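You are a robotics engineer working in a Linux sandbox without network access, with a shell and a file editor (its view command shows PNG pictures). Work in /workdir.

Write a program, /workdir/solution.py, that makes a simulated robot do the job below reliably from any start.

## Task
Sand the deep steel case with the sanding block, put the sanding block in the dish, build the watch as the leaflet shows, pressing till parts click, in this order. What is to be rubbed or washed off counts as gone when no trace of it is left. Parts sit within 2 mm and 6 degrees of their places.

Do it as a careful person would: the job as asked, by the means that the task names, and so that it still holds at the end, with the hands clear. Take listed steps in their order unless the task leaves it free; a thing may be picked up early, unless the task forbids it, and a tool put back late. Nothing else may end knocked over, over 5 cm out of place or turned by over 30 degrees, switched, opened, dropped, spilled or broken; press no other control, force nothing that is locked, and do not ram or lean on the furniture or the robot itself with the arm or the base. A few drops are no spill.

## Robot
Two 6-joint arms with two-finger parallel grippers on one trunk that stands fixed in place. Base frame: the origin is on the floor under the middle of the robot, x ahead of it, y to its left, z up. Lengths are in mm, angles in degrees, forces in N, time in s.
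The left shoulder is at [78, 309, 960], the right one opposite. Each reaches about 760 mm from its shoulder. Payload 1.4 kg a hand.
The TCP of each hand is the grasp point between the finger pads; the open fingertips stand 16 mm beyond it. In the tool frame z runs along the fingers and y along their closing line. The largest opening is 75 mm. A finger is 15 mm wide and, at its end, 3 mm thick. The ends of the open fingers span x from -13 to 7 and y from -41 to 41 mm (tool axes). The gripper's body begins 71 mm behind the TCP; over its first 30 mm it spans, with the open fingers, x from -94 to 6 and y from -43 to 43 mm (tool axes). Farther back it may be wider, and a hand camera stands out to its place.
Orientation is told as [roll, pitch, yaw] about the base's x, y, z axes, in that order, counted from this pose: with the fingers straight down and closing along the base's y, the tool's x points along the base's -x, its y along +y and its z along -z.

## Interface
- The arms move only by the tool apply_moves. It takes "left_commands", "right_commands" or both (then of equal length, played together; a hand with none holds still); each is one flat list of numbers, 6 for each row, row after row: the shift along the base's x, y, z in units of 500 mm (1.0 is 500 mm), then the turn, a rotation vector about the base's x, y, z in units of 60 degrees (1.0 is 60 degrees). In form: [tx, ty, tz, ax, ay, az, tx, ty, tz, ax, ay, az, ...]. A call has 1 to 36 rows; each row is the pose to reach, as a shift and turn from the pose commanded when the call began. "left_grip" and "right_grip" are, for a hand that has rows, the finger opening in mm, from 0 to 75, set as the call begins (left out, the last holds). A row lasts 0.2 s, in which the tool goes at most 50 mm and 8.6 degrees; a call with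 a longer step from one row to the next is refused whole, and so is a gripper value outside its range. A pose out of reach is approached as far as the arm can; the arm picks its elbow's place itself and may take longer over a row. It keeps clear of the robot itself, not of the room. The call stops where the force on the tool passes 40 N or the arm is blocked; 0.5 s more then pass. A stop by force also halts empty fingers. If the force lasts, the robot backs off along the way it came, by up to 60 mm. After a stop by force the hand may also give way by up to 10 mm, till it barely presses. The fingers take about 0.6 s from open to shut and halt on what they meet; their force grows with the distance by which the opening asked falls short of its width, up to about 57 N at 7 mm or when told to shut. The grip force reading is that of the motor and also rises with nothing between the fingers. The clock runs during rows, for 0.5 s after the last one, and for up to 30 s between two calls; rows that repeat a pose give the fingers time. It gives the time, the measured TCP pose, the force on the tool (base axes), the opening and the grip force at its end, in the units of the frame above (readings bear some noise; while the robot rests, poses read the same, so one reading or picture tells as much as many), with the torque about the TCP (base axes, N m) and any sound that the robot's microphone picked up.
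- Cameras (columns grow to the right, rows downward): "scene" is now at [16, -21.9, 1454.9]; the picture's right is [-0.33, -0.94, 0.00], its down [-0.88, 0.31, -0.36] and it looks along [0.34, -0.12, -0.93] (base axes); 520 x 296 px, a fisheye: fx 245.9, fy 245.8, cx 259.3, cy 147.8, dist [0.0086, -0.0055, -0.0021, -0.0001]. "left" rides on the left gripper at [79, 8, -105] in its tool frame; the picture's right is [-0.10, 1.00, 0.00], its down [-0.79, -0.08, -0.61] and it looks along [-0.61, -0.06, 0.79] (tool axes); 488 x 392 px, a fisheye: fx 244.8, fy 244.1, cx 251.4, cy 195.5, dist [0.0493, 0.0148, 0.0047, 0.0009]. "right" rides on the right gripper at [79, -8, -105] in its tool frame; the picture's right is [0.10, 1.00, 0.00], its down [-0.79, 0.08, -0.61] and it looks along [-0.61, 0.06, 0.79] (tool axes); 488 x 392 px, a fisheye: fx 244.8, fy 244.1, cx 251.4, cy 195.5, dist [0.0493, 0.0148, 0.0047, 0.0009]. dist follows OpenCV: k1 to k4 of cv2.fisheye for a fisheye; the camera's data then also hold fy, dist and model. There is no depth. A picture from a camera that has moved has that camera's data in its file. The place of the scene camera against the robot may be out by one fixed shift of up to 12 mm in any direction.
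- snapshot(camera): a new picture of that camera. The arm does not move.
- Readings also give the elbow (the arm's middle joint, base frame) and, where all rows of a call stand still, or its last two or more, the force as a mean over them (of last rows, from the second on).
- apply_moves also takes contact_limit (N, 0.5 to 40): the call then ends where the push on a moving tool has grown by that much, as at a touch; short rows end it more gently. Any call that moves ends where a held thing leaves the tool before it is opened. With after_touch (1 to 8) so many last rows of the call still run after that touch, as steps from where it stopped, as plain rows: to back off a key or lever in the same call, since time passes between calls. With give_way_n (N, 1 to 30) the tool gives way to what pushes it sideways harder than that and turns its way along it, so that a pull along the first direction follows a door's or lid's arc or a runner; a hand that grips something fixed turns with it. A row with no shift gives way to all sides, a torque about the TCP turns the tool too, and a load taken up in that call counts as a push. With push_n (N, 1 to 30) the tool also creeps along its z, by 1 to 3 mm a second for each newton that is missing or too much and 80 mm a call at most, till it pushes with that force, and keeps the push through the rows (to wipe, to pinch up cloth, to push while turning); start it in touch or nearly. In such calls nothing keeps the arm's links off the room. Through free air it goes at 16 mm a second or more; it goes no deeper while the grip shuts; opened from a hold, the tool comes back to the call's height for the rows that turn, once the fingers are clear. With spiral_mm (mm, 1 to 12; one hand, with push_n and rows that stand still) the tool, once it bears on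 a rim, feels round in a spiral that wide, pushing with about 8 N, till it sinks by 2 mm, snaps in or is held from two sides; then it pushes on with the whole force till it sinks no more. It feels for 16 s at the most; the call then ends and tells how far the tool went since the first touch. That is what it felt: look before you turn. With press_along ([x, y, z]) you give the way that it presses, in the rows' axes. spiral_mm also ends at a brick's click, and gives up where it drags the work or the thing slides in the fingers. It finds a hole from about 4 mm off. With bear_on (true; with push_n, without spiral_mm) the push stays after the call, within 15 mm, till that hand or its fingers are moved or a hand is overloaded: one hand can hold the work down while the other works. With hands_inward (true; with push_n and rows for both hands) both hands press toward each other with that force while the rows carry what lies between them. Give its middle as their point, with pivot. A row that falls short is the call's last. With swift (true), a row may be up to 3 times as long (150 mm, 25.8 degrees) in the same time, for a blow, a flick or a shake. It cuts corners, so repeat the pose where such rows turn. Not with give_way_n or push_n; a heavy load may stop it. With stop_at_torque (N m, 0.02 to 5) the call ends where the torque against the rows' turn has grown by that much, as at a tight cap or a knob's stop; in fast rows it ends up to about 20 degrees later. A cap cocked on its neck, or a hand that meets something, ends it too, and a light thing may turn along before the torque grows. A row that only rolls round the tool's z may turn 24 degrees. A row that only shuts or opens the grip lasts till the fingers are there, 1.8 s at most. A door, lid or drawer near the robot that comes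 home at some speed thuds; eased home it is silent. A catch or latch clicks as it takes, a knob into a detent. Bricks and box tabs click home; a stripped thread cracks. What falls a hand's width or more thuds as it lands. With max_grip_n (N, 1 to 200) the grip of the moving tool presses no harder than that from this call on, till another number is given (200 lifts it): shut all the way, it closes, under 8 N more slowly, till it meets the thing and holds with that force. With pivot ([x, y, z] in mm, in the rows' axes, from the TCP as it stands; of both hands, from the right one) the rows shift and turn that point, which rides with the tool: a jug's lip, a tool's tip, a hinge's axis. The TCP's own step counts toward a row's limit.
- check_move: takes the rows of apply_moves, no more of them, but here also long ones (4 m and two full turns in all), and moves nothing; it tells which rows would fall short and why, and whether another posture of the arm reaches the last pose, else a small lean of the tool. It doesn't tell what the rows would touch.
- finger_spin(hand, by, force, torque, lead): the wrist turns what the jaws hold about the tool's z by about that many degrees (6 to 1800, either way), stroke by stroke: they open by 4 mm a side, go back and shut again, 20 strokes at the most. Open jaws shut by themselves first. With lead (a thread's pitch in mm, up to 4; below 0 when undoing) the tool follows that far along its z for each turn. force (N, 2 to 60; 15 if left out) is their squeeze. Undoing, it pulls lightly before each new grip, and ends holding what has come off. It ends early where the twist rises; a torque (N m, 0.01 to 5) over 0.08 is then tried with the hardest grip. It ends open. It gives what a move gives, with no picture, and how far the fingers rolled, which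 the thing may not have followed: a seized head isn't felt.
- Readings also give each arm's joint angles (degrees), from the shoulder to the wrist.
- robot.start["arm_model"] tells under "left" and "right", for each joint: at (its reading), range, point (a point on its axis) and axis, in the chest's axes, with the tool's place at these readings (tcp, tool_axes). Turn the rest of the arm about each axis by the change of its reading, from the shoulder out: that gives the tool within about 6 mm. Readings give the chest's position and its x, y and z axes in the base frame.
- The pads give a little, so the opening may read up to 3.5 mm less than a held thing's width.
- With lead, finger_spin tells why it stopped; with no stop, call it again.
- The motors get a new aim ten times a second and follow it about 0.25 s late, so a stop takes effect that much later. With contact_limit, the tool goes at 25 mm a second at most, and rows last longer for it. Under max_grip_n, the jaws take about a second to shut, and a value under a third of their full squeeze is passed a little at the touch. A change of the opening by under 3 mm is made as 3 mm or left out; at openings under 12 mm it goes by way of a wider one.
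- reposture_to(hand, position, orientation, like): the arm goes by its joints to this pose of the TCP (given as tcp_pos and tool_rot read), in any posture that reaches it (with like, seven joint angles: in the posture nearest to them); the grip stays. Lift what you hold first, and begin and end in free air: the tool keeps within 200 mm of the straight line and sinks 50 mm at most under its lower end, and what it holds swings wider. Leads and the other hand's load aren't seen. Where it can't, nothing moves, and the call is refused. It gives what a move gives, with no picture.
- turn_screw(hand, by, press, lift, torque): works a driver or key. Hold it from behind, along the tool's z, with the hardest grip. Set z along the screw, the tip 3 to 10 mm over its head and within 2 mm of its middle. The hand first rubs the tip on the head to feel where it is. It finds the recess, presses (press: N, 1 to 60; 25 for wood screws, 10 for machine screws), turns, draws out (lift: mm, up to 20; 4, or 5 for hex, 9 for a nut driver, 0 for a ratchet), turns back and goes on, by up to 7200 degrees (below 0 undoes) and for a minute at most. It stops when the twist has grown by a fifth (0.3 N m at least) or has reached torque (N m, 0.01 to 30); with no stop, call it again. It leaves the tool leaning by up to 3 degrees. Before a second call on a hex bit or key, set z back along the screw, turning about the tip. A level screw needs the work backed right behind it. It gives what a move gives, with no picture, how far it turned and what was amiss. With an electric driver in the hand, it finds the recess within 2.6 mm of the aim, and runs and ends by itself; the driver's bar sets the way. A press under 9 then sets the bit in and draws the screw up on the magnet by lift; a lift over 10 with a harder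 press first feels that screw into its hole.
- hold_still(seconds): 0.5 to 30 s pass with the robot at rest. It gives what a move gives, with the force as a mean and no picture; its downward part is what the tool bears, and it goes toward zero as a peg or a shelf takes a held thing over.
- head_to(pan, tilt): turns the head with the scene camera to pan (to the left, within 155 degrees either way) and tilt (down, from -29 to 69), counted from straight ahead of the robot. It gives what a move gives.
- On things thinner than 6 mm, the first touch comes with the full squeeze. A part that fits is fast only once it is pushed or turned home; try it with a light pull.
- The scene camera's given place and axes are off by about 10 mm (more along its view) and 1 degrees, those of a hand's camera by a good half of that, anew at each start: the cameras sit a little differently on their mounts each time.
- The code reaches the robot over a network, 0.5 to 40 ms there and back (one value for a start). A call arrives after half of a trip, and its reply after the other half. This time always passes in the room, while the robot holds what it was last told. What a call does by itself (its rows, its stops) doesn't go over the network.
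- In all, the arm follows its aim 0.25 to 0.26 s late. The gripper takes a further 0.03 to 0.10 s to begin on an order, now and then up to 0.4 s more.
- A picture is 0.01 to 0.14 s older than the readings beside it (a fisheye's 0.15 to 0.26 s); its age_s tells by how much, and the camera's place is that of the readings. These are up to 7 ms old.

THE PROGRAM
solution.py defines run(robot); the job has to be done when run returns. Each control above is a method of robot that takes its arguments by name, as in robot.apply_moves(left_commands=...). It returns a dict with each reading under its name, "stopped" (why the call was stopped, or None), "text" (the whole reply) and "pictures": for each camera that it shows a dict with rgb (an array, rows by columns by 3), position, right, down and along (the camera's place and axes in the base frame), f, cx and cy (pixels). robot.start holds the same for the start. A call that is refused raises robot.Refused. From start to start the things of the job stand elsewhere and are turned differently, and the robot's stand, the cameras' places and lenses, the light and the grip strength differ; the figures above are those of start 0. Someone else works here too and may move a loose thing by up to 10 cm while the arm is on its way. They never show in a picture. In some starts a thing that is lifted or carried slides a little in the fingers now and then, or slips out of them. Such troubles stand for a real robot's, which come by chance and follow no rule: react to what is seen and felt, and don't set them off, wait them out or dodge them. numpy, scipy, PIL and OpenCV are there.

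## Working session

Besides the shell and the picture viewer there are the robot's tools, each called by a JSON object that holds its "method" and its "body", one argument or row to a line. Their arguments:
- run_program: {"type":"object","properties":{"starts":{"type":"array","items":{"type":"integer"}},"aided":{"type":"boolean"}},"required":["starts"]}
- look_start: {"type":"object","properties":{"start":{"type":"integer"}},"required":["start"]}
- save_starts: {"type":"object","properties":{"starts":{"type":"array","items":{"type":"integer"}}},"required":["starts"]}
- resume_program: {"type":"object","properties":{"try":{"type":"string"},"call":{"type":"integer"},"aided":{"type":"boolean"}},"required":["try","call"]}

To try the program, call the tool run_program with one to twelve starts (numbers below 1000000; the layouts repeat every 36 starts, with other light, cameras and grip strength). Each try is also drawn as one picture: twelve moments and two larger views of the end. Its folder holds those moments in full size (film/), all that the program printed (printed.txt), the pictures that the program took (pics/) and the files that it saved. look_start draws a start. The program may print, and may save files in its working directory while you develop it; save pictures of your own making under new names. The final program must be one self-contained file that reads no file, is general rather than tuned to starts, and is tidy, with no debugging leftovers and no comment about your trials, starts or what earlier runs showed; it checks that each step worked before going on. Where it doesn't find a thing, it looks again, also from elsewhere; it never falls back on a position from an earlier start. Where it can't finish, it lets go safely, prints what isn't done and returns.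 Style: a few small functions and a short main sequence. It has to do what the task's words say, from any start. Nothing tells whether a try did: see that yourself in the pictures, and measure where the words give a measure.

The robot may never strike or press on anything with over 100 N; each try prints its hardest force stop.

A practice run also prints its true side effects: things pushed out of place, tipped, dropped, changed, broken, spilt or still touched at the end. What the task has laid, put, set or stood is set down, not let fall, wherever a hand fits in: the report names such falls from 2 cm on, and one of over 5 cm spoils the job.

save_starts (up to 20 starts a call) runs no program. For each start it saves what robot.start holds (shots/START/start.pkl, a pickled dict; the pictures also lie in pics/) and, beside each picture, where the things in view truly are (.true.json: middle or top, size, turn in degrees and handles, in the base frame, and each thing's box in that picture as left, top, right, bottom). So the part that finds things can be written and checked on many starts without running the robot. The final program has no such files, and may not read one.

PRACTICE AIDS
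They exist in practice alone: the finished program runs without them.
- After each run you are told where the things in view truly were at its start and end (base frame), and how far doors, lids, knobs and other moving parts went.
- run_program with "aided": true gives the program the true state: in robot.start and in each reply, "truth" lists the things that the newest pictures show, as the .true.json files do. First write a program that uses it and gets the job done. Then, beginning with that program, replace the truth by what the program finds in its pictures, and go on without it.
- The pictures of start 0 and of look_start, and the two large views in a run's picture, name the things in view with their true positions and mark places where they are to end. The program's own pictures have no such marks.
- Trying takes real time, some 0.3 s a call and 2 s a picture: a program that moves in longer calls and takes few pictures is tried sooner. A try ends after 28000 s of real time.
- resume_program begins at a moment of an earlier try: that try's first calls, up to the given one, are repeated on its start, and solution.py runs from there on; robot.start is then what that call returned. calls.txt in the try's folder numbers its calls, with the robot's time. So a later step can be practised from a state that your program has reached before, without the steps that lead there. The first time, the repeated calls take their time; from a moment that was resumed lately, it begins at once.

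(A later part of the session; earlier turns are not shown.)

```bash
cd /workdir && cat src/70_handle.py
```

```text
# ------------------------------------------------------------------ looking around

OVERVIEW = [(-110, 0, 235), (-85, 70, 235), (-85, -70, 235), (-165, 0, 215), (-130, 105, 215), (-130, -105, 215)]
CLOSE_UP = [(-45, 35, 165), (-45, -35, 165)]
ACROSS_LUGS = [(-85, 0, 135), (-110, 0, 120), (-80, 45, 135), (-80, -45, 135), (-60, 0, 150)]
INTO_CASE = [(x, y, 165) for x in (0, -30) for y in (75, -75)] + [(-65, 0, 165), (-90, 0, 155), (-115, 0, 145)]
SURVEY = {"left": [(40, 130), (-70, 190), (-150, 40)], "right": [(-150, -130), (-130, -300), (0, -220)]}


def look_at(bench, point, eyes=OVERVIEW, arms=None):
    """Takes a picture of a point with a hand's camera at one of these offsets from it, rather an early one."""
    camera = np.array([79, 0, -105])
    poses = np.array([frame(fingertips(yaw, lean)[:3, :3], np.add(point, eye)) @ at(*-camera)
                      for eye in eyes for yaw in range(-105, 106, 15) for lean in LEANS])
    x, y, z = ((inv(poses) @ [*point, 1])[:, :3] - camera).T
    astray = ((np.degrees(np.arctan2(-x, z)) - 14) / 6) ** 2 + (np.degrees(np.arctan2(y, z)) / 15) ** 2
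    arm, index = cheapest(bench, poses, 75, astray + np.linspace(0, len(eyes) / 2, len(poses)), arms=arms or bench.loaded)
    bench.use(arm)
    arm.travel(poses[index], None if arm.load else 75)
    return bench.look(arm)


def find_holder(bench, arm):
    """Ties an arm's readings to the holder; gives the view that shows it."""
    middle = (450, 0, TABLE) if bench.holder.pose is None else bench.holder.middle
    for offset in ((0, 0, 0), (90, 0, 0), (20, 90, 0), (20, -90, 0)):
        view = look_at(bench, np.add(middle, offset), arms=[arm])
        if arm.tied:
            return view
    raise Trouble("the holder is not to be seen")


def survey(bench):
    """Looks over the table, with both arms unless one is loaded, and notes where the loose things lie."""
    views = []
    for arm in bench.loaded or bench.arms:
        if not arm.tied:
            views.append(find_holder(bench, arm))
        views += [look_at(bench, carry(bench.holder.pose, (x, y, 0)), arms=[arm]) for x, y in SURVEY[arm.side]]
    for thing in bench.loose:
        if not bench.holding(thing):
            bench.detect(views, thing)


def search(bench, thing, anew=False):
    """Looks for a thing around its last place, then all over the table."""
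    last = bench.holder.middle - (100, 0, 0) if thing.pose is None else thing.middle
    if anew:
        thing.pose = None
    for offset in islice(bench.glances, 5):
        view = look_at(bench, (*last[:2] + offset, TABLE))
        for tray in bench.trays:  # it may have been moved with the tray that it lies on
            if tray is not thing:
                bench.detect([view], tray)
        if bench.detect([view], thing):
            return
    thing.pose = None
    survey(bench)
    if thing.pose is None:
        raise Trouble(f"the {thing.name} is not to be seen")


# ------------------------------------------------------------------ handling

def persist(step, *arguments, tries=12):
    """Repeats a step that runs into trouble."""
    for _ in range(tries):
        try:
            return step(*arguments)
        except (Trouble, ValueError, cv2.error) as trouble:  # the last two: a picture gave nothing to go by
            print(trouble)
    raise Defeat(f"{tries} tries have failed")


def settle(bench, arm, goal, point, within, below=0.0, aside=0.0):
    """Brings a point of the tool to where goal() wants it, within so far along the holder's axes; gives the last view."""
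    def miss():
        return carry(arm.pose, point) - carry(goal(), point)

    def near():
        return norm(miss() @ bench.holder.pose[:3, :3] / within) < 1 + attempt / 6

    bias = np.zeros(2)
    for attempt in range(10):
        arm.arrive(at(*-bias, -below) @ goal(), aside)
        bias = np.clip(bias + .4 * miss()[:2], -2, 2)
        if near() or attempt % 3 == 2:
            view = bench.look(arm)
            if near():
                return view
    arm.insist(False, goal(), "does not get to its place")


def hover(bench, thing, places, extra, then):
    """Brings the best hand over the thing and makes sure of where it lies; gives the arm and its hold."""
    watcher, searched = None, False
    for _ in range(6):
        arm, hold, _ = route(bench, thing, places, extra, then)
        gap = inv(arm.pose) @ thing.pose @ hold
        if arm is watcher and norm(turn_of(gap)) < 12 and apart(arm.pose, thing.pose @ hold) < 20:
            return arm, hold
        bench.use(arm)
        arm.travel(thing.pose @ hold, thing.width + 10)
        watcher = arm
        if not bench.detect([bench.look(arm)], thing) and not searched:
            search(bench, thing)
            watcher, searched = None, True
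    raise Trouble(f"the {thing.name} does not stay where it was seen")


def take(bench, thing, places, extra, then):
    """Grips and lifts a thing with a hold that serves for one of the places."""
    if thing.pose is None:
        search(bench, thing)
    try:
        arm, hold = hover(bench, thing, places, extra, then)
    except Trouble:
        search(bench, thing, anew=True)
        raise
    view = settle(bench, arm, lambda: thing.pose @ hold, TIP, (1.8, 1.8, 1.1 + thing.sink / 3))
    if thing in view.things or thing not in bench.straps:  # a strap that a finger has tipped up would be flipped over
        arm.grip(0, thing.sink, max_grip_n=thing.force)
    if abs(arm.width - thing.width) > 3.5:
        arm.shunned.append(arm.pose)
        arm.grip(thing.width + 10)
        search(bench, thing, anew=True)
        raise Trouble(f"the fingers missed the {thing.name}")
    arm.load, arm.held = thing, inv(arm.pose) @ thing.pose
    arm.held[1, 3] -= carry(arm.held, thing.centre)[1]
    arm.rise(20, 6, thing.aside * thing.pose[:3, 0])
    bench.look(arm)


def land(bench, arm, base, place, within, below=0.0):
    """Lowers the load to a place on the base thing, aiming so far below it."""
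    def goal():
        return base.pose @ place @ inv(arm.held)

    arm.travel(goal())
    if base not in bench.look(arm).things and base in bench.loose:
        search(bench, base)
        arm.travel(goal())
        bench.look(arm)
    settle(bench, arm, goal, arm.held[:3, 3], within, below, arm.load.aside * (base.pose @ place)[:3, 0])


def let_go(arm):
    thing, arm.load = arm.load, None
    thing.pose = arm.pose @ arm.held
    arm.grip(thing.width + 9)
    arm.rise(8, 4)
    arm.rise(17)


def set_aside(bench, arm, spot):
    land(bench, arm, bench.holder, inv(bench.holder.pose) @ spot, 3.5, 4)
    let_go(arm)


def fetch(bench, thing, base, places, extra=0.0, then=()):
    """Gets the thing into a hand that reaches one of the places on the base thing; gives the arm and the place."""
    for _ in range(4):
        if not bench.holding(thing):
            take(bench, thing, base.pose @ places, extra, then)
        arm, _, goal = route(bench, thing, base.pose @ places, extra)
        if isinstance(goal, int):
            return arm, places[goal]
        set_aside(bench, arm, goal)
    raise Trouble(f"no hand gets the {thing.name} to the {base.name}")


def lay_down(bench, thing):
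    """Lays a thing on a free spot of the table."""
    arm, place = fetch(bench, thing, bench.holder, inv(bench.holder.pose) @ free_spots(bench, thing))
    set_aside(bench, arm, bench.holder.pose @ place)


def reach_seat(bench, part, pads, opening, within, below=0.0):
    """Brings empty fingertips to one of these frames on a part's seat; gives the arm."""
    poses = np.array([bench.case.pose @ part.seat @ pad @ fingertips(0, lean) for pad in pads for lean in LEANS])
    arm, index = cheapest(bench, poses, opening, skip=part)
    bench.use(arm)
    arm.travel(poses[index], opening)
    bench.look(arm)
    settle(bench, arm, lambda: poses[index], TIP, within, below)
    return arm


def press(bench, part, pads, opening):
    """Presses a part into its seat, harder and harder; an arm keeps up the hardest push for a moment only."""
    arm = reach_seat(bench, part, pads, opening, (1.8, 1.8, 3.5), -.8)
    seat = bench.case.pose @ part.seat
    touch, point = arm.aim, carry(inv(arm.pose), seat[:3, 3])
    for force, step, most in ((5, 8, 60), (11, 8, 60), (18, 12, 60), (26, 20, 60), (38, 135, np.inf)):
        free = arm.play([arm.straining(arm.angles, -force * UP, point, most)] * 2, step, swift=step > 50)
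        if force == 5 and carry(inv(seat) @ arm.pose, TIP_CORNERS)[:, 2].min() < 1:  # the fingers have met nothing
            part.pose = None
        if bench.clicks or not free or part.pose is None:
            break
    if free:
        arm.play([touch], 15)
    arm.rise(25)


def twist(bench, arm, angle):
    """Turns the hand round the case's axis."""
    axis = arm.aim @ inv(arm.pose) @ bench.case.pose
    arm.play([axis @ at(yaw=share * angle) @ inv(axis) @ arm.aim for share in (.25, .5, .75, 1, 1)])


def pinch(bench, part, yaws, angle=0.0):
    """Closes the fingers lightly round the top of the case, which centres the part on it, and turns it by an angle."""
    arm = reach_seat(bench, part, [at(z=-.5, yaw=yaw) for yaw in yaws], 56, (1.4, 1.4, 2))
    arm.grip(0, max_grip_n=8)
    if angle:
        arm.rise(-2)
        twist(bench, arm, angle)
    arm.grip(56)
    arm.rise(25)


def sweep(bench, part, yaws):
    """Closes the fingers just over the rim of the case, which pushes in a part that hangs there."""
    arm = reach_seat(bench, part, [at(z=RIM - FLOOR, yaw=yaw) for yaw in yaws], 52, (1.2, 1.2, 1.2))
    for _ in range(4):
        arm.grip(34, max_grip_n=8)
        too_low = arm.width > 38
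        arm.grip(52)
        if not too_low:
            break
        arm.rise(1)
    arm.rise(25)


def align(bench, strap):
    """Nearly closes the fingers round the far part of a strap, which swings it into line with the lugs."""
    arm = reach_seat(bench, strap, side_grips(-.5, strap.centre[0] * np.array([1.3, 1.6])), 40, (.7, 3, 1.8))
    arm.grip(22, max_grip_n=8)
    arm.grip(34)
    arm.rise(25)


def spin_dial(bench, angle):
    """Turns the dial in the case with the fingertips on its face."""
    arm = reach_seat(bench, bench.dial, turns(at(z=6.4)), 24, (1.5, 1.5, 1.6), -1)
    for force in (6, 6, 6, 3):  # the wrist gives a little each time, till both fingers bear
        arm.play([arm.straining(arm.angles, -force * UP, TIP)] * 2, 6)
    twist(bench, arm, angle)
    arm.play([arm.read])
    arm.rise(25, 6)
```

```bash
cd /workdir && cat src/80_job.py
```

```text
# ------------------------------------------------------------------ the job

IN_DISH = turns(at(z=DISH_FLOOR))
FLOOR_MAP = np.dstack([*np.mgrid[-18:18:.5, -18:18:.5], np.full((72, 72), FLOOR)])
QUARTERS = (45, -45, -135, 135)
CROSSWISE = range(-60, -29, 15), range(30, 61, 15)
# The block is tipped, so that the flat of its sole bears on the rim in one quarter: its edges would catch.
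ON_RIM = np.array([turns(at(yaw=angle) @ at(20.3, 0, RIM) @ frame(turn([0, 5, 0])) @ at(-4)) for angle in QUARTERS])


def watch_case(bench):
    """Measures how the case is turned in the holder; gives the view."""
    view = look_at(bench, bench.case.pose[:3, 3], ACROSS_LUGS)
    bench.active.insist(bench.case in view.things, bench.active.pose, "does not make out the case")
    return view


def rust_left(bench):
    """By how many per cent the brownest patch of the case's floor is browner than the floor at large."""
    view = look_at(bench, bench.case.pose[:3, 3], INTO_CASE)
    pixels, eye = view.project(carry(bench.case.pose, FLOOR_MAP)), carry(inv(bench.case.pose), view.pose[:3, 3])
    at_rim = FLOOR_MAP + eye * (RIM - FLOOR) / eye[2]
    shown = view.shows(pixels) & (norm(np.array([FLOOR_MAP, at_rim])[..., :2], axis=3).max(0) < 15)
    bench.active.insist(shown.sum() > 1000, bench.active.pose, "does not see into the case")
    if view.sample(pixels, view.materials["yellow"])[shown].mean() > .7:
        raise Defeat("the case has left its holder")
    brown = np.log(view.sample(pixels).clip(1)) @ (100, 0, -100)
    patches = gaussian_filter(brown * shown, 5)[shown] / gaussian_filter(1.0 * shown, 5)[shown]
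    return patches.max() - np.median(patches)


def rub(arm, spot, strokes=40, force=8.0, reach=13.0):
    """Strokes the block along its length about the spot where it lies.

    The soft arm drags it by a sideways force, which is corrected by where each stroke ends.
    """
    def aim(side):
        push = spot[:3, :3] @ [side * drags[side], across, -force]
        pose = spot @ at(reach * side) @ inv(arm.held)
        return arm.straining(arm.joints(pose), push, carry(arm.held, (-reach * side, 0, 0)), most=60)

    sole, drags, across = arm.held[:3, 3], {1: .35 * force, -1: .35 * force}, 0.0
    on_rim = arm.play([arm.straining(arm.angles, -force * UP, sole)] * 2, 12)
    spot = frame(spot[:3, :3], carry(arm.pose, sole))
    for side in [1, -1] * (strokes // 2):
        if on_rim:
            free = arm.play([aim(side)] * 2, 35)
            x, y, _ = carry(inv(spot) @ arm.pose, sole)
            on_rim = free and abs(x) < 2 * reach and abs(y) < reach
            drags[side] = np.clip(drags[side] + .05 * (reach - side * x), 1, .7 * force)
            across -= .04 * y
    arm.play([arm.read] * 2, 20)
    arm.rise(20)
    arm.insist(on_rim, arm.pose, "lost its way on the rim")


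def sand_quarter(bench, quarter):
    """Sands one quarter of the case with a hold that leaves the arm some reach to spare."""
    arm = bench.holding(bench.block)
    if arm and carry(inv(arm.held), TIP)[2] < 4:  # the block has slid so far that the fingers would touch the case
        lay_down(bench, bench.block)
    farther = at(x=10) @ ON_RIM
    radial = (ON_RIM[quarter, :, :2, 0] @ polar(1, QUARTERS[quarter])) ** 2
    later = [*bench.case.pose @ farther, bench.dish.pose @ IN_DISH]
    arm, place = fetch(bench, bench.block, bench.case, farther[quarter], radial, later)
    place = at(x=-10) @ place @ at(-carry(inv(arm.held), TIP)[0])
    land(bench, arm, bench.case, place, (2.5, 2.5, 4), 1.5)
    rub(arm, bench.case.pose @ place)


def sand(bench):
    """Sands for one more round than it takes till no rust shows, for its last traces are too faint for the camera."""
    clean = 0
    for _ in range(5):
        for quarter in np.repeat(range(len(QUARTERS)), 2):
            persist(sand_quarter, bench, quarter)
        left = persist(rust_left, bench)
        clean += left < 6.5
        if clean == 2:
            return
    if left > 13:
        raise Defeat("the rust does not come off")


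def clear_dish(bench):
    """Lays a strap that is in the way on the bare table."""
    if bench.dish.pose is None:
        search(bench, bench.dish)
    for strap in [strap for strap in bench.straps if strap.pose is not None]:
        points = carry(inv(bench.dish.pose) @ strap.pose, strap.edges[:, :3])
        if bench.holding(strap) or (norm(points[:, :2], axis=1) < 36).any():
            lay_down(bench, strap)


def block_in_dish(bench):
    view = look_at(bench, bench.dish.middle)
    return bench.detect([view], bench.block) and apart(bench.block.pose, bench.dish.pose) < 20


def put_block_away(bench):
    if bench.dish.pose is None:
        search(bench, bench.dish)
    if bench.holding(bench.block) or not block_in_dish(bench):
        arm, place = fetch(bench, bench.block, bench.dish, IN_DISH)
        land(bench, arm, bench.dish, place, 3.5, 4)
        let_go(arm)
        if not block_in_dish(bench):
            raise Trouble("the block is not in the dish")


def lay_on_case(bench, part, places, within, extra=0.0):
    """Lets a part go just over one of these places on the case."""
    arm, place = fetch(bench, part, bench.case, at(z=part.drop) @ places, extra)
    land(bench, arm, bench.case, place, within)
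    let_go(arm)
    part.pose = bench.case.pose @ at(z=-part.drop) @ place
    bench.look(arm)


def seen_seated(bench, part):
    return any(part in look_at(bench, part.middle, [eye]).things and bench.seated(part, part.pose) for eye in CLOSE_UP)


def drop_in(bench, part, places):
    """The ring and the dial lie loose on the floor of the case."""
    if not bench.at_seat(part):
        lay_on_case(bench, part, places, (.9, .9, 2.5))
    for yaws in (*CROSSWISE, None):
        if seen_seated(bench, part):
            return
        if yaws and bench.at_seat(part):
            sweep(bench, part, yaws)
    search(bench, part, anew=True)
    raise Trouble(f"the {part.name} is not in its seat")


def fit_ring(bench):
    drop_in(bench, bench.ring, turns(bench.ring.seat))
    bench.fitted(bench.ring)


def fit_dial(bench):
    """Twelve o'clock goes toward the lugs, however the case is turned."""
    dial = bench.dial
    if not bench.holding(dial):
        watch_case(bench)
    drop_in(bench, dial, dial.seat[None])
    for allowed in (3.5, 4, 4.5, 5, 5.5, 5.5, 6):
        watch_case(bench)
        askew = yaw_of(inv(bench.case.pose) @ dial.pose)
        if abs(askew) < allowed:
            return bench.fitted(dial)
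        spin_dial(bench, -askew)
    raise Trouble("the dial is askew")


def click_in(bench, part, pad_sets, opening):
    """Presses a part that lies at its seat till it clicks; tells whether it did, else notes where it lies."""
    for pads in pad_sets:
        if not bench.clicks and bench.at_seat(part):
            press(bench, part, pads, opening)
    if not bench.clicks:
        bench.detect([look_at(bench, bench.case.middle)], part)
        return False
    bench.fitted(part)
    return True


def fit_cover(bench, part, height, opening):
    """The glass and the bezel are not gripped again on the case, which would lift it, but nudged to its middle."""
    if not bench.at_seat(part):
        lay_on_case(bench, part, turns(part.seat), (.8, .8, 1.6))
    if not click_in(bench, part, [turns(at(z=height), 15)], opening):
        for yaws in CROSSWISE:
            if bench.at_seat(part):
                pinch(bench, part, yaws)
        raise Trouble(f"the {part.name} did not click")


def straighten(bench, strap):
    """Turns the case by its bezel till its lugs point along the holder's bar, and lines up a strap that lies there."""
    for _ in range(5):
        view = watch_case(bench)
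        if bench.at_seat(strap) and not bench.detect([view], strap, anywhere=False):
            search(bench, strap)
        askew = yaw_of(inv(bench.holder.pose) @ bench.case.pose)
        if abs(askew) > 2.5:
            pinch(bench, bench.bezel, range(0, 360, 15), -askew)
        elif bench.at_seat(strap) and abs(yaw_of(inv(bench.case.pose @ strap.seat) @ strap.pose)) > 1.8:
            align(bench, strap)
        else:
            return


def strap_pads(rise):
    """One fingertip goes on the strap; the other, higher by rise, goes on the glass and keeps the case from tipping."""
    slope = frame(turn([0, np.degrees(np.arcsin(rise / 40.6)), 0]))
    return [at(9, 0, 5.3, swing) @ slope @ at(-20.3, yaw=yaw) for swing in range(-12, 13, 6) for yaw in (90, -90)]


def fit_strap(bench, strap):
    rolls = np.array([0, 7, -7, 14, -14])  # a far strap is reached with a leaning hand
    places = np.array([strap.seat @ frame(turn([roll, 0, 0]), abs(roll) / 6 * UP) for roll in rolls])
    if not bench.clicks:
        if not bench.holding(strap):
            straighten(bench, strap)
        lay_on_case(bench, strap, places, (.5, 1, 2), abs(rolls) / 2)
        straighten(bench, strap)
    if not click_in(bench, strap, [strap_pads(11), strap_pads(12.5)], 38):
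        raise Trouble(f"the {strap.name} did not click")


def finish(bench, arm):
    """Sets down what the hand still holds, if need be right where it is, and takes the hand away."""
    try:
        if arm.load:
            persist(lay_down, bench, arm.load, tries=3)
    except Defeat:
        if arm.load:
            arm.play([at(z=TABLE - arm.lowest(arm.pose)) @ arm.aim], 5, contact_limit=10)
            let_go(arm)
    arm.park()


def run(robot):
    bench = Bench(robot)
    steps = [("finding the things", survey),
             ("clearing the dish", clear_dish),
             ("sanding the case", sand),
             ("putting the block in the dish", put_block_away),
             ("fitting the ring", fit_ring),
             ("fitting the dial", fit_dial),
             ("fitting the glass", fit_cover, bench.glass, 5, 8),
             ("fitting the bezel", fit_cover, bench.bezel, 6.8, 39),
             ("fitting the buckle strap", fit_strap, bench.buckle),
             ("fitting the tail strap", fit_strap, bench.tail),
             ("making sure that the block is still in the dish", put_block_away)]
    for number, (_, step, *arguments) in enumerate(steps):
        try:
            persist(step, bench, *arguments)
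        except Defeat as failure:
            print(f"{failure}; not done: {', '.join(name for name, *_ in steps[number:])}")
            break
    for arm in bench.arms:
        try:
            persist(finish, bench, arm, tries=3)
        except Defeat as failure:
            print(f"{failure}; not done: taking the {arm.side} hand away")
```

```bash
cd /workdir && cat src/40_arm.py src/50_bench.py
```

```text
# ------------------------------------------------------------------ the arms

JOINTS = [0, 1, 3, 4, 5, 6]  # the third reading is no joint on these arms
STIFFNESS = np.array([80, 80, 80, 10, 10, 10.0])  # N m a radian
SAG = np.array([0, -.18, .12, -.39, 0, 0])  # degrees that a joint gives for each mm that a degree lifts the tool
DRIFT = np.diag([.1, .1, .1, .2, .2, .2, .3, .3, .3]) ** 2  # how much an arm's errors may change from look to look
TIP = (0, 0, 17)  # between the fingertips
TIP_CORNERS = (6.5, 0, 17), (-5.5, 0, 17)
CRUISE = TABLE + 46  # nothing but the leaflets stands this high


def fingertips(yaw, lean):
    """The tool's pose with its fingertips' lowest corner at the origin; lean points them away from the camera."""
    corner, inset = np.interp(lean, [-8, 8], [-5.5, 6.5]), np.interp(lean, [-25, -8, 8, 30], [-1, -3, 3, 1.5])
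    tool = frame(turn([0, -lean, 0]) @ FINGERS_DOWN) @ at(-corner, 0, -17)
    return at(yaw=yaw) @ at(-inset) @ tool


def finger_outline(width):
    """The fingers' outline as the hand camera sees it, in the tool's frame."""
    rows, sight = [], np.array([-.5, 0, .86])
    lines = (((6.5, 2.62, 16), (6.5, 7.39, -10.86), (0, 1, 0), 12), ((6.5, .3, 16), (6.5, 2.3, 16), (0, 0, 1), 4),
             ((6.5, 7.39, -10.86), (6.65, 15.12, -30), (0, 1, 0), 20), ((6.5, 0, 16), (-5.57, 0, 16), (0, -1, 0), 5),
             ((-5.57, 0, 16), (-30, .68, -12), (0, -1, 0), 20))
    for side in ([1, 1, 1], [1, -1, 1]):
        for start, end, out, count in lines:
            start, end = (np.add(point, [0, width / 2, 0]) * side for point in (start, end))
            rows += [[*(start + share * (end - start)), *(end - start) / norm(end - start), *sight, *-sight,
                      *np.multiply(out, side), *DARK] for share in (np.arange(count) + .5) / count]
    return Thing("fingers", [], [np.array(rows)])


def hand_hulls(width):
    """Corners of the convex pieces of the hand: two for each finger, the body and the camera."""
    tip = [(x, y, 16) for x in (6.5, -5.6) for y in (0, 2.6)]
    middle = [(x, y, -11) for x in (6.5, -30) for y in (0, 7.4)]
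    root = [(7, 0, -56), (7, 27, -56), (-60, 0, -40), (-60, 20, -50)]
    fingers = [np.add(piece, [0, width / 2, 0]) * [1, side, 1]
               for side in (1, -1) for piece in (tip + middle, middle + root)]
    body = [(x, y, z) for x in (-94, -45, 8) for y in np.linspace(-1, 1, 3) * max(45, width / 2 + 28) for z in (-60, -100)]
    camera = [(x, y, z) for x in (65, 95) for y in (-28, 28) for z in (-94, -122)]
    return [*fingers, np.array(body, float), np.array(camera, float)]


class Chain:
    """An arm's kinematics; each method takes any number of poses at once."""

    def __init__(self, model, chest):
        self.home, self.limits = np.array(model["at"])[JOINTS], np.array(model["range"])[JOINTS]
        self.axes = np.array(model["axis"])[JOINTS]
        self.axes /= norm(self.axes, axis=1)[:, None]
        self.points = np.array(model["point"])[JOINTS] + chest
        left, _, right = np.linalg.svd(np.array(model["tool_axes"]).T)
        self.tool = frame(left @ right, np.add(model["tcp"], chest))

    def forward(self, angles):
        """The tool's pose and how it changes with each joint (mm and degrees a degree)."""
        pose = np.broadcast_to(np.eye(4), (*angles.shape[:-1], 4, 4))
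        axes, points = [], []
        for k, (axis, point) in enumerate(zip(self.axes, self.points)):
            axes.append(pose[..., :3, :3] @ axis)
            points.append(pose[..., :3, :3] @ point + pose[..., :3, 3])
            cross = np.zeros((4, 4))
            cross[:3, :3], cross[:3, 3] = np.cross(np.eye(3), axis), np.cross(point, axis)
            angle = np.radians(angles[..., k] - self.home[k])[..., None, None]
            pose = pose @ (np.eye(4) + np.sin(angle) * cross + (1 - np.cos(angle)) * cross @ cross)
        pose = pose @ self.tool
        rates = [np.concatenate([np.radians(np.cross(axis, pose[..., :3, 3] - point)), axis], -1)
                 for axis, point in zip(axes, points)]
        return pose, np.stack(rates, -1)

    def bearing(self, pose):
        return np.degrees(np.arctan2(pose[..., 1, 3] - self.points[0, 1], pose[..., 0, 3] - self.points[0, 0]))

    def solve(self, pose):
        """Joint angles for a pose; far beyond the limits where it is out of reach."""
        swing = self.bearing(pose) - self.bearing(self.tool)
        angles = np.broadcast_to([0, 50, 60, 60, 90, 0.0], (*pose.shape[:-2], 6)).copy()
        angles[..., 0] = wrap(self.home[0] + swing * self.axes[0, 2])
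        angles[..., 5] = wrap(self.home[5] + (yaw_of(pose) - yaw_of(self.tool) - swing) * self.axes[5, 2])
        for _ in range(14):
            now, rates = self.forward(angles)
            miss = np.concatenate([pose[..., :3, 3] - now[..., :3, 3], turn_of(pose @ inv(now))], -1)
            step = np.linalg.solve(rates + 1e-9 * np.eye(6), miss[..., None])[..., 0]
            angles += step * 20 / np.maximum(abs(step).max(-1, keepdims=True), 20)
        return np.where(abs(miss).max(-1, keepdims=True) < .05, angles, 999)

    def room(self, angles):
        """Degrees to the nearest limit, or mm to where the arm is stretched out if that is less."""
        bend = angles[..., 2] - 12
        return np.minimum(np.minimum(angles - self.limits[:, 0], self.limits[:, 1] - angles).min(-1), bend * abs(bend) / 50)


class Arm:
    """One arm. Its joints are read with offsets and its place with a shift; looks at known things tell both."""

    def __init__(self, robot, side):
        self.robot, self.side = robot, side
        self.chain = Chain(robot.start["arm_model"][side], np.array(robot.start["chest position"]))
        self.errors = np.array([0, -2.1, 1.2, .8, 0, 0, 6, 0, -3])
        self.doubt = np.diag([1.5, .7, .7, 2.5, 2.5, 3, 20, 20, 10]) ** 2
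        self.balance, self.tied, self.clicks = 1.0, False, 0
        self.lags = []  # by how much the tool trailed its aim when it came down here
        self.shunned = []  # tool poses at which something went wrong
        self.load = self.held = None  # the thing in the fingers, and its pose in the tool's frame
        self.note(robot.start)
        self.aim = self.read
        self.mount = self.find_mount(robot.start["pictures"][side])

    def find_mount(self, picture):
        """Where the camera truly sits on the hand, from the outline of the fingers."""
        given = inv(self.read) @ camera_pose(picture)
        view, fingers = View(picture, given), finger_outline(self.width)
        return inv(best_of(view.fit(fingers, at(*shift), (4, 4, 4, .5, .5, .5), (16, 12, 8, 5, 3, 2))
                           for shift in (np.zeros(3), *6 * np.eye(3), *-6 * np.eye(3))).pose) @ given

    def note(self, reply):
        self.readings = place, rot, angles = [list(map(float, reply[f"{self.side}_{name}"]))
                                              for name in ("tcp_pos", "tool_rot", "joint angles")]
        self.read = frame(Rotation.from_euler("xyz", rot, degrees=True).as_matrix() @ FINGERS_DOWN, place)
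        self.angles = self.chain.solve(self.read)
        if self.angles[0] == 999:
            self.angles = np.array(angles)[JOINTS]
        self.width = reply[self.side + "_grip_width"]
        self.clicks += sum(line.count("snap") for line in reply["text"].splitlines() if line.startswith("heard"))

    def sag(self, angles):
        return SAG * self.chain.forward(angles)[1][..., 2, :]

    def truly(self, angles, errors):
        """Where the tool truly is at these readings of the joints."""
        pose = self.chain.forward(angles + errors[..., :6] + self.sag(angles))[0]
        pose[..., :3, 3] += errors[..., 6:]
        return pose

    def joints(self, pose):
        """What the joints read when the tool truly is at this pose."""
        angles = self.chain.solve(at(*-self.errors[6:]) @ pose) - self.errors[:6]
        return angles - self.sag(angles - self.sag(angles))

    @property
    def pose(self):
        return self.truly(self.angles, self.errors)

    def look(self):
        self.note(self.robot.hold_still(seconds=.6))  # a picture is older than the readings
        picture = self.robot.snapshot(camera=self.side)["pictures"][self.side]
        view = View(picture, self.pose @ self.mount, self.balance, self.angles)
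        for hull in hand_hulls(self.width)[:-1]:
            view.hide(carry(self.pose, hull))
        return view

    def anchor(self, view, seen, known):
        """Learns from the fit of a fixed thing that is seen elsewhere than it is known to be."""
        trials = self.errors + 1e-2 * np.vstack([np.zeros(9), np.eye(9)])
        gaps = inv(known) @ self.truly(view.angles, trials) @ self.mount @ inv(view.pose) @ seen.pose
        misses = np.c_[gaps[:, :3, 3], turn_of(gaps)]
        rates, noise = (misses[1:] - misses[0]).T * 1e2, inv(seen.certainty)
        noise *= 4 + 150 * np.trace(noise[3:, 3:])
        self.doubt += DRIFT
        gain = self.doubt @ rates.T @ inv(rates @ self.doubt @ rates.T + noise)
        self.errors = self.errors - gain @ misses[0]
        self.doubt -= gain @ rates @ self.doubt
        view.pose = self.truly(view.angles, self.errors) @ self.mount

    def play(self, aims, step=45, opening=None, **options):
        """Commands these poses (as the motors read them) at up to step mm a row; tells whether all were run."""
        if opening is not None:
            options[self.side + "_grip"] = float(np.clip(opening, 0, 75))
        path, swing = [], 24 if options.get("swift") else 8
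        for start, end in zip([self.aim, *aims], aims):
            count = int(max(norm(end[:3, 3] - start[:3, 3]) / step, norm(turn_of(end @ inv(start))) / swing)) + 1
            path += [between(start, end, (k + 1) / count) for k in range(count)]
        for first in range(0, len(path), 36):
            rows = path[first:first + 36]
            options[self.side + "_commands"] = [
                float(number) for aim in rows
                for number in (*(aim[:3, 3] - self.aim[:3, 3]) / 500, *turn_of(aim @ inv(self.aim)) / 60)]
            try:
                reply = self.robot.apply_moves(**options)
            except self.robot.Refused as refusal:
                raise Trouble(f"a move was refused: {refusal}") from None
            self.note(reply)
            stopped = reply["stopped"] or "out of reach" in reply["text"]
            self.aim = self.read if stopped else rows[-1]
            if self.load and self.width < self.load.width - 6:
                lost, self.load = self.load, None
                lost.pose = levelled(self.pose @ self.held, TABLE)
                raise Trouble(f"the {lost.name} slipped out")
            if stopped:
                return False
        return True

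    def insist(self, went_well, pose, what_else):
        if not went_well:
            self.shunned.append(pose)
            raise Trouble(f"the {self.side} arm {what_else}")

    def rise(self, by, step=12, aside=0.0):
        return self.play([at(*by * UP + aside) @ self.aim] * 2, step)

    def grip(self, opening, sink=0.0, **options):
        """Moving fingers shake the arm loose, so it is told to stay where it is, or to sink by so much."""
        aim = at(z=-sink) @ self.read
        if sink:
            self.play([aim] * 2, 3)
        self.play([aim] * 4, opening=opening, **options)

    def regain(self):
        """Makes the pose that is read the commanded one, which gets out of step at stops and near the limits."""
        place, rot, angles = self.readings
        if self.chain.room(self.angles) > 3:
            with suppress(self.robot.Refused):
                self.robot.reposture_to(hand=self.side, position=place, orientation=rot, like=angles)
                self.aim = self.read

    def lowest(self, poses):
        """The height of the lowest point of the fingertips and the load, at these tool poses."""
        points = [TIP, *(carry(self.held, self.load.corners) if self.load else ())]
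        return (poses[..., 2, :3] @ np.transpose(points)).min(-1) + poses[..., 2, 3]

    def travel(self, pose, opening=None):
        """Rises over the things on the table and swings by the joints to a pose, or to over it."""
        for _ in range(3):
            if self.lowest(self.pose) < CRUISE - 5:
                self.rise(CRUISE - self.lowest(self.pose))
        self.regain()
        goal = self.joints(at(z=max(CRUISE - self.lowest(pose), 0)) @ pose)
        self.insist(self.chain.room(goal) > -8, pose, "can't reach")
        self.doubt += DRIFT * norm(goal - self.angles) / 20
        rows = int(1.6 * norm((goal - self.angles) / [3, 3, 3, 5, 5, 5])) + 2
        shares = np.sin(np.arange(rows + 1) / rows * np.pi / 2) ** 2
        path = self.chain.forward(self.angles + shares[:, None] * (goal - self.angles))[0]
        path[:, 2, 3] += np.interp(shares, [0, 1], self.lowest(path[[0, -1]])) - self.lowest(path)
        self.insist(self.play([*path[1:], path[-1]], opening=opening), pose, "was stopped on its way")
        self.lags = []
        self.regain()

    def park(self):
        pose = at(260, 420 * np.sign(self.chain.points[0, 1]), TABLE + 180) @ fingertips(0, 0)
        if apart(self.pose, pose) > 40:
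            self.travel(pose)

    def arrive(self, pose, aside=0.0):
        """Comes down on a pose with all joints moving, and makes up for the lag that they show on the way.

        It backs off by aside as it rises, and comes down from there.
        """
        angles = self.joints(pose)
        self.insist(self.chain.room(angles) > -8, pose, "can't reach")
        starts = self.joints(np.array([frame(turn([*tilt, 0]) @ pose[:3, :3], pose[:3, 3] + 21 * UP + aside)
                                       for tilt in disc(4.4, sides=12)]))
        best = np.argmax(np.minimum(abs(starts - angles).min(1), self.chain.room(starts) + 3))
        self.insist(self.chain.room(starts[best]) > -8, pose, "can't reach")
        start, end = self.chain.forward(np.array([starts[best], angles]))[0]
        self.insist(self.play([at(*8 * UP + aside) @ self.aim, start, start], 8), pose, "was stopped")
        for share in (.35, .65):
            self.play([between(start, end, share)] * 2, 4)
            self.lags.append([*(self.aim - self.read)[:3, 3], *turn_of(self.aim @ inv(self.read))])
        lag = np.mean(self.lags[-6:], 0)
        self.play([frame(turn(lag[3:]) @ end[:3, :3], end[:3, 3] + lag[:3])] * 2, 3)

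    def straining(self, angles, force, point, most=np.inf):
        """The aim at which the soft joints, held at these angles, put just this force on a point of the tool.

        The force is scaled down where that aim would lie over most mm away.
        """
        pose, rates = self.chain.forward(angles + self.errors[:6] + self.sag(angles))
        wrench = np.r_[np.degrees(force), np.cross(pose[:3, :3] @ point, force)]
        give = np.degrees(wrench @ rates / 1000 / STIFFNESS)
        return self.chain.forward(angles + give * min(1, most / norm(rates[:3] @ give)))[0]


# ------------------------------------------------------------------ what lies where

FOUND = .45  # the score from which a thing counts as seen


class Bench:
    """The arms, the things and the bare places of the table."""

    def __init__(self, robot):
        self.arms = [Arm(robot, side) for side in ("left", "right")]
        self.holder, self.case, self.block = make_holder(), make_case(), make_block()
        self.board, self.rest, self.dish = self.trays = make_trays()
        self.ring, self.dial, self.glass, self.bezel = self.round_parts = make_round_parts()
        self.buckle, self.tail = self.straps = make_straps()
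        self.parts = [self.block, self.tail, self.buckle, self.dial, self.ring, self.bezel, self.glass]  # not yet fitted
        self.things = [make_shelf(), self.holder, self.case, *self.loose]
        self.bare = np.zeros(GRID.shape[:2], np.uint8)
        self.glances = cycle(((0, 0), (-70, 70), (50, -70), (-70, -70), (50, 70)))  # each search looks from elsewhere
        self.active = None

    @property
    def loose(self):
        return [*self.trays, *self.parts]

    @property
    def loaded(self):
        return [arm for arm in self.arms if arm.load]

    @property
    def clicks(self):
        return sum(arm.clicks for arm in self.arms)

    def fitted(self, part):
        self.parts.remove(part)
        for arm in self.arms:
            arm.clicks = 0

    def use(self, arm):
        if arm is not self.active:
            self.arms[arm is self.arms[0]].park()
            self.active = arm

    def holding(self, thing):
        return next((arm for arm in self.arms if arm.load is thing), None)

    def others(self, thing):
        return [other for other in self.things if other is not thing and other.pose is not None]

    def look(self, arm):
        """Takes a picture and sets by it the arm's errors, its load, the things nearby and the bare places."""
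        view = arm.look()
        if not arm.tied:
            arm.balance = view.balance = colour_balance(view)
        if arm.load:
            arm.load.pose = arm.pose @ arm.held
        self.tie(arm, view)
        if arm.load:
            self.watch_load(view, arm)
        if self.holder in view.things and arm.load not in self.straps:  # a strap hides the lugs
            self.locate_case(view)
        for thing in self.loose:
            if thing.pose is not None and thing is not arm.load and norm(thing.middle - arm.pose[:3, 3]) < 150:
                self.detect([view], thing, anywhere=False)
        if arm.tied:
            points = level(TABLE)
            bare = (view.sharpness(points) > .1) & (view.sample(view.project(points), view.materials["table"]) > .5)
            self.bare |= cv2.morphologyEx(bare.astype(np.uint8), cv2.MORPH_OPEN, np.ones((4, 4)))
        return view

    def tie(self, arm, view):
        """The holder is fixed, level and square to the table: it shows how the arm's readings are off."""
        def fit(guess):
            return view.fit(holder, guess, (10, 10, 10, 3, 3, 3), (14, 8, 5, 3, 2, 2), self.others(holder), .65 * share)

        holder = self.holder
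        share = .27 if arm.tied and apart(arm.pose, holder.pose) < 130 else .55  # from close by, a part of it will do
        seen = fit(holder.pose) if arm.tied else best_of(fit(guess.pose) for guess in likely_poses(view, holder, TABLE))
        if .5 < seen.quality < .88:  # its long edges may fit though it lies farther along
            shifted = best_of(fit(seen.pose @ at(y=along)) for along in (-12, 12))
            seen = shifted if shifted.quality > seen.quality + .04 else seen
        if seen.quality < .62 or view.shows(view.project(carry(seen.pose, holder.edges[:, :3]))).mean() < share:
            return
        if holder.pose is None:
            holder.pose = at(*seen.pose[:2, 3], TABLE, 15 * round(yaw_of(seen.pose) / 15))
            self.case.pose = holder.pose @ at(z=CASE_FOOT)
        arm.anchor(view, seen, holder.pose)
        arm.tied = True
        view.things.append(holder)

    def locate_case(self, view):
        """The case has some play between the holder's pins; its lugs show how it is turned."""
        case, others = self.case, self.others(self.case)
        if norm((view.pose - case.pose)[:3, 3]) < 230:
            guess = view.vote(case, self.holder.pose @ at(z=CASE_FOOT), others)
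            quality, pose, certainty = view.fit(case, guess, (1, 1, .1, .1, .1, 2), (2, 2, 2), others)
            if quality > .3 and inv(certainty)[5, 5] < .4 ** 2:
                case.pose = at(*between(case.pose, pose, .6)[:2, 3], case.pose[2, 3], yaw_of(pose))
                view.things.append(case)

    def at_seat(self, part):
        return part.pose is not None and not self.holding(part) and apart(part.pose, self.case.pose @ part.seat) < 8

    def seated(self, part, pose):
        gap = (inv(self.case.pose @ part.seat) @ pose)[:3, 3]
        return norm(gap[:2]) < 3 and abs(gap[2]) < 2

    def match(self, view, thing, guess, spread):
        """Fits a loose thing near a guess; the quality also tells how well it is seen and how its colours agree."""
        others = self.others(thing)
        guess = view.vote(thing, guess, others)
        if thing is self.dial:
            guess = turned_to_twelve(view, guess)
        quality, pose, _ = view.fit(thing, guess, spread, (4, 3, 2, 2), others)
        if thing is self.glass and (apart(pose, self.case.pose) < 35 or tilt_of(pose) > 12):  # other edges pass for it
            return Fit(0.0, pose)
        core = carry(pose, (thing.edges[:, :3] + thing.centre) / 2)
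        if thing in self.parts and any(other.covers(core).mean() > .7 for other in others if other in self.parts):
            return Fit(0.0, pose)
        shown = np.clip(view.sharpness(carry(pose, thing.edges[:, :3])) / .8, 0, 1).mean()
        colours = .5 + likeness(view, thing, pose) / 2 if thing.looks else np.sqrt(quality)
        return Fit(quality * shown ** .3 * colours, pose)

    def fit(self, view, thing, guess, ground):
        """The same where it can rest: in its seat or on the ground, a map of heights."""
        if thing in self.trays:
            if np.mean(ground[cells(carry(guess, thing.edges[:, :3]))] > 0) > .3:
                return Fit(0.0, guess)
            return self.match(view, thing, guess, (6, 6, 4, 1.5, 1.5, 5))
        if thing.seat is not None and apart(self.case.pose @ thing.seat, guess) < 6:
            seat = self.case.pose @ thing.seat
            fit = self.match(view, thing, levelled(guess, seat[2, 3]), (3, 3, .3, .5, .5, 3))
            if fit.quality > FOUND and self.seated(thing, fit.pose):
                return fit
        on, beside = (resting(thing, guess, heights) for heights in (ground, cv2.erode(ground, np.ones((5, 5)))))
        height = .5 if self.board in view.things and on[2, 3] > TABLE + 10 and thing in self.round_parts else 1.5
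        rests = [on, beside][:1 + (abs(on - beside).max() > .1)]
        if thing in self.straps and tilt_of(on) > 1:  # it may lean on one long edge
            rests += [on @ frame(turn([roll, 0, 0])) for roll in (-30, -15, 15, 30)]
        return best_of(self.match(view, thing, rest, (6, 6, height, 1, 1, 5) if tilt_of(rest) < 1 else (6, 6, 3, 7, 4, 5))
                       for rest in rests if abs(carry(rest, thing.centre) - carry(guess, thing.centre))[2] < 11)

    def detect(self, views, thing, anywhere=True):
        """Looks for a thing in these views, at its last place or anywhere around; tells whether it shows."""
        if thing is self.glass and self.at_seat(thing):  # there it can only be felt
            return False
        above = self.loose[self.loose.index(thing):] + [arm.load for arm in self.arms]
        ground = height_map([other for other in self.others(thing) if other not in above])
        guesses = [(view, fit) for view in views for z in thing.levels * anywhere
                   for fit in likely_poses(view, thing, TABLE + z)
                   if thing.pose is None or apart(fit.pose, thing.pose) < 230]
        guesses = [(view, fit.pose) for view, fit in sorted(guesses, key=lambda guess: -guess[1].quality)[:24]]
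        guesses = [(view, thing.pose) for view in views if thing.pose is not None] + guesses
        fits = [(view, self.fit(view, thing, guess, ground)) for view, guess in guesses]
        fits += [(view, glass_on_table(view)) for view in views if thing is self.glass]
        best, seen_in = Fit(FOUND, None), None
        for view, (quality, pose, _) in fits:
            if quality and thing.pose is not None and unmoved(pose, thing.pose):
                quality += .1
            if quality > best.quality:
                best, seen_in = Fit(quality, pose), view
        if seen_in:
            thing.pose = best.pose
            seen_in.things.append(thing)
        return bool(seen_in)

    def watch_load(self, view, arm):
        """Measures how the thing sits in the fingers, where it may have slid."""
        thing = arm.load
        thing.pose = arm.pose @ arm.held
        shape, others = thing.close_up, self.others(thing)
        still = view.fit(shape, thing.pose, (.8, .8, .8, 1, 1, 1.5), (2, 2, 2), others)
        slid = view.fit(shape, view.vote(shape, thing.pose, others), (2, 2, 2.5, 5, 5, 2), (5, 3, 2, 2), others)
        faint = thing is self.glass and apart(thing.pose, self.case.pose) < 40  # the case's rim looks much like it
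        quality, pose, _ = slid if slid.quality > max(still.quality + (.3 if faint else .08), .5) else still
        if quality > .3:
            thing.pose, arm.held = pose, inv(arm.pose) @ pose

    def heights(self, skip):
        """Two maps of heights over the table: of the known things, and of what else may stand there."""
        hidden = (self.bare == 0) & (height_map(self.others(None)) == 0)
        depth = CELL * cv2.distanceTransform(hidden.astype(np.uint8), cv2.DIST_L2, 5).clip(0, 200)
        behind = np.inf if self.holder.pose is None else self.holder.pose[0, 3] + 60
        unknown = np.clip(2.3 * (depth - 3), 0, np.where(GRID[..., 0] > behind, 270, 26))
        return height_map(self.others(skip)), unknown
```

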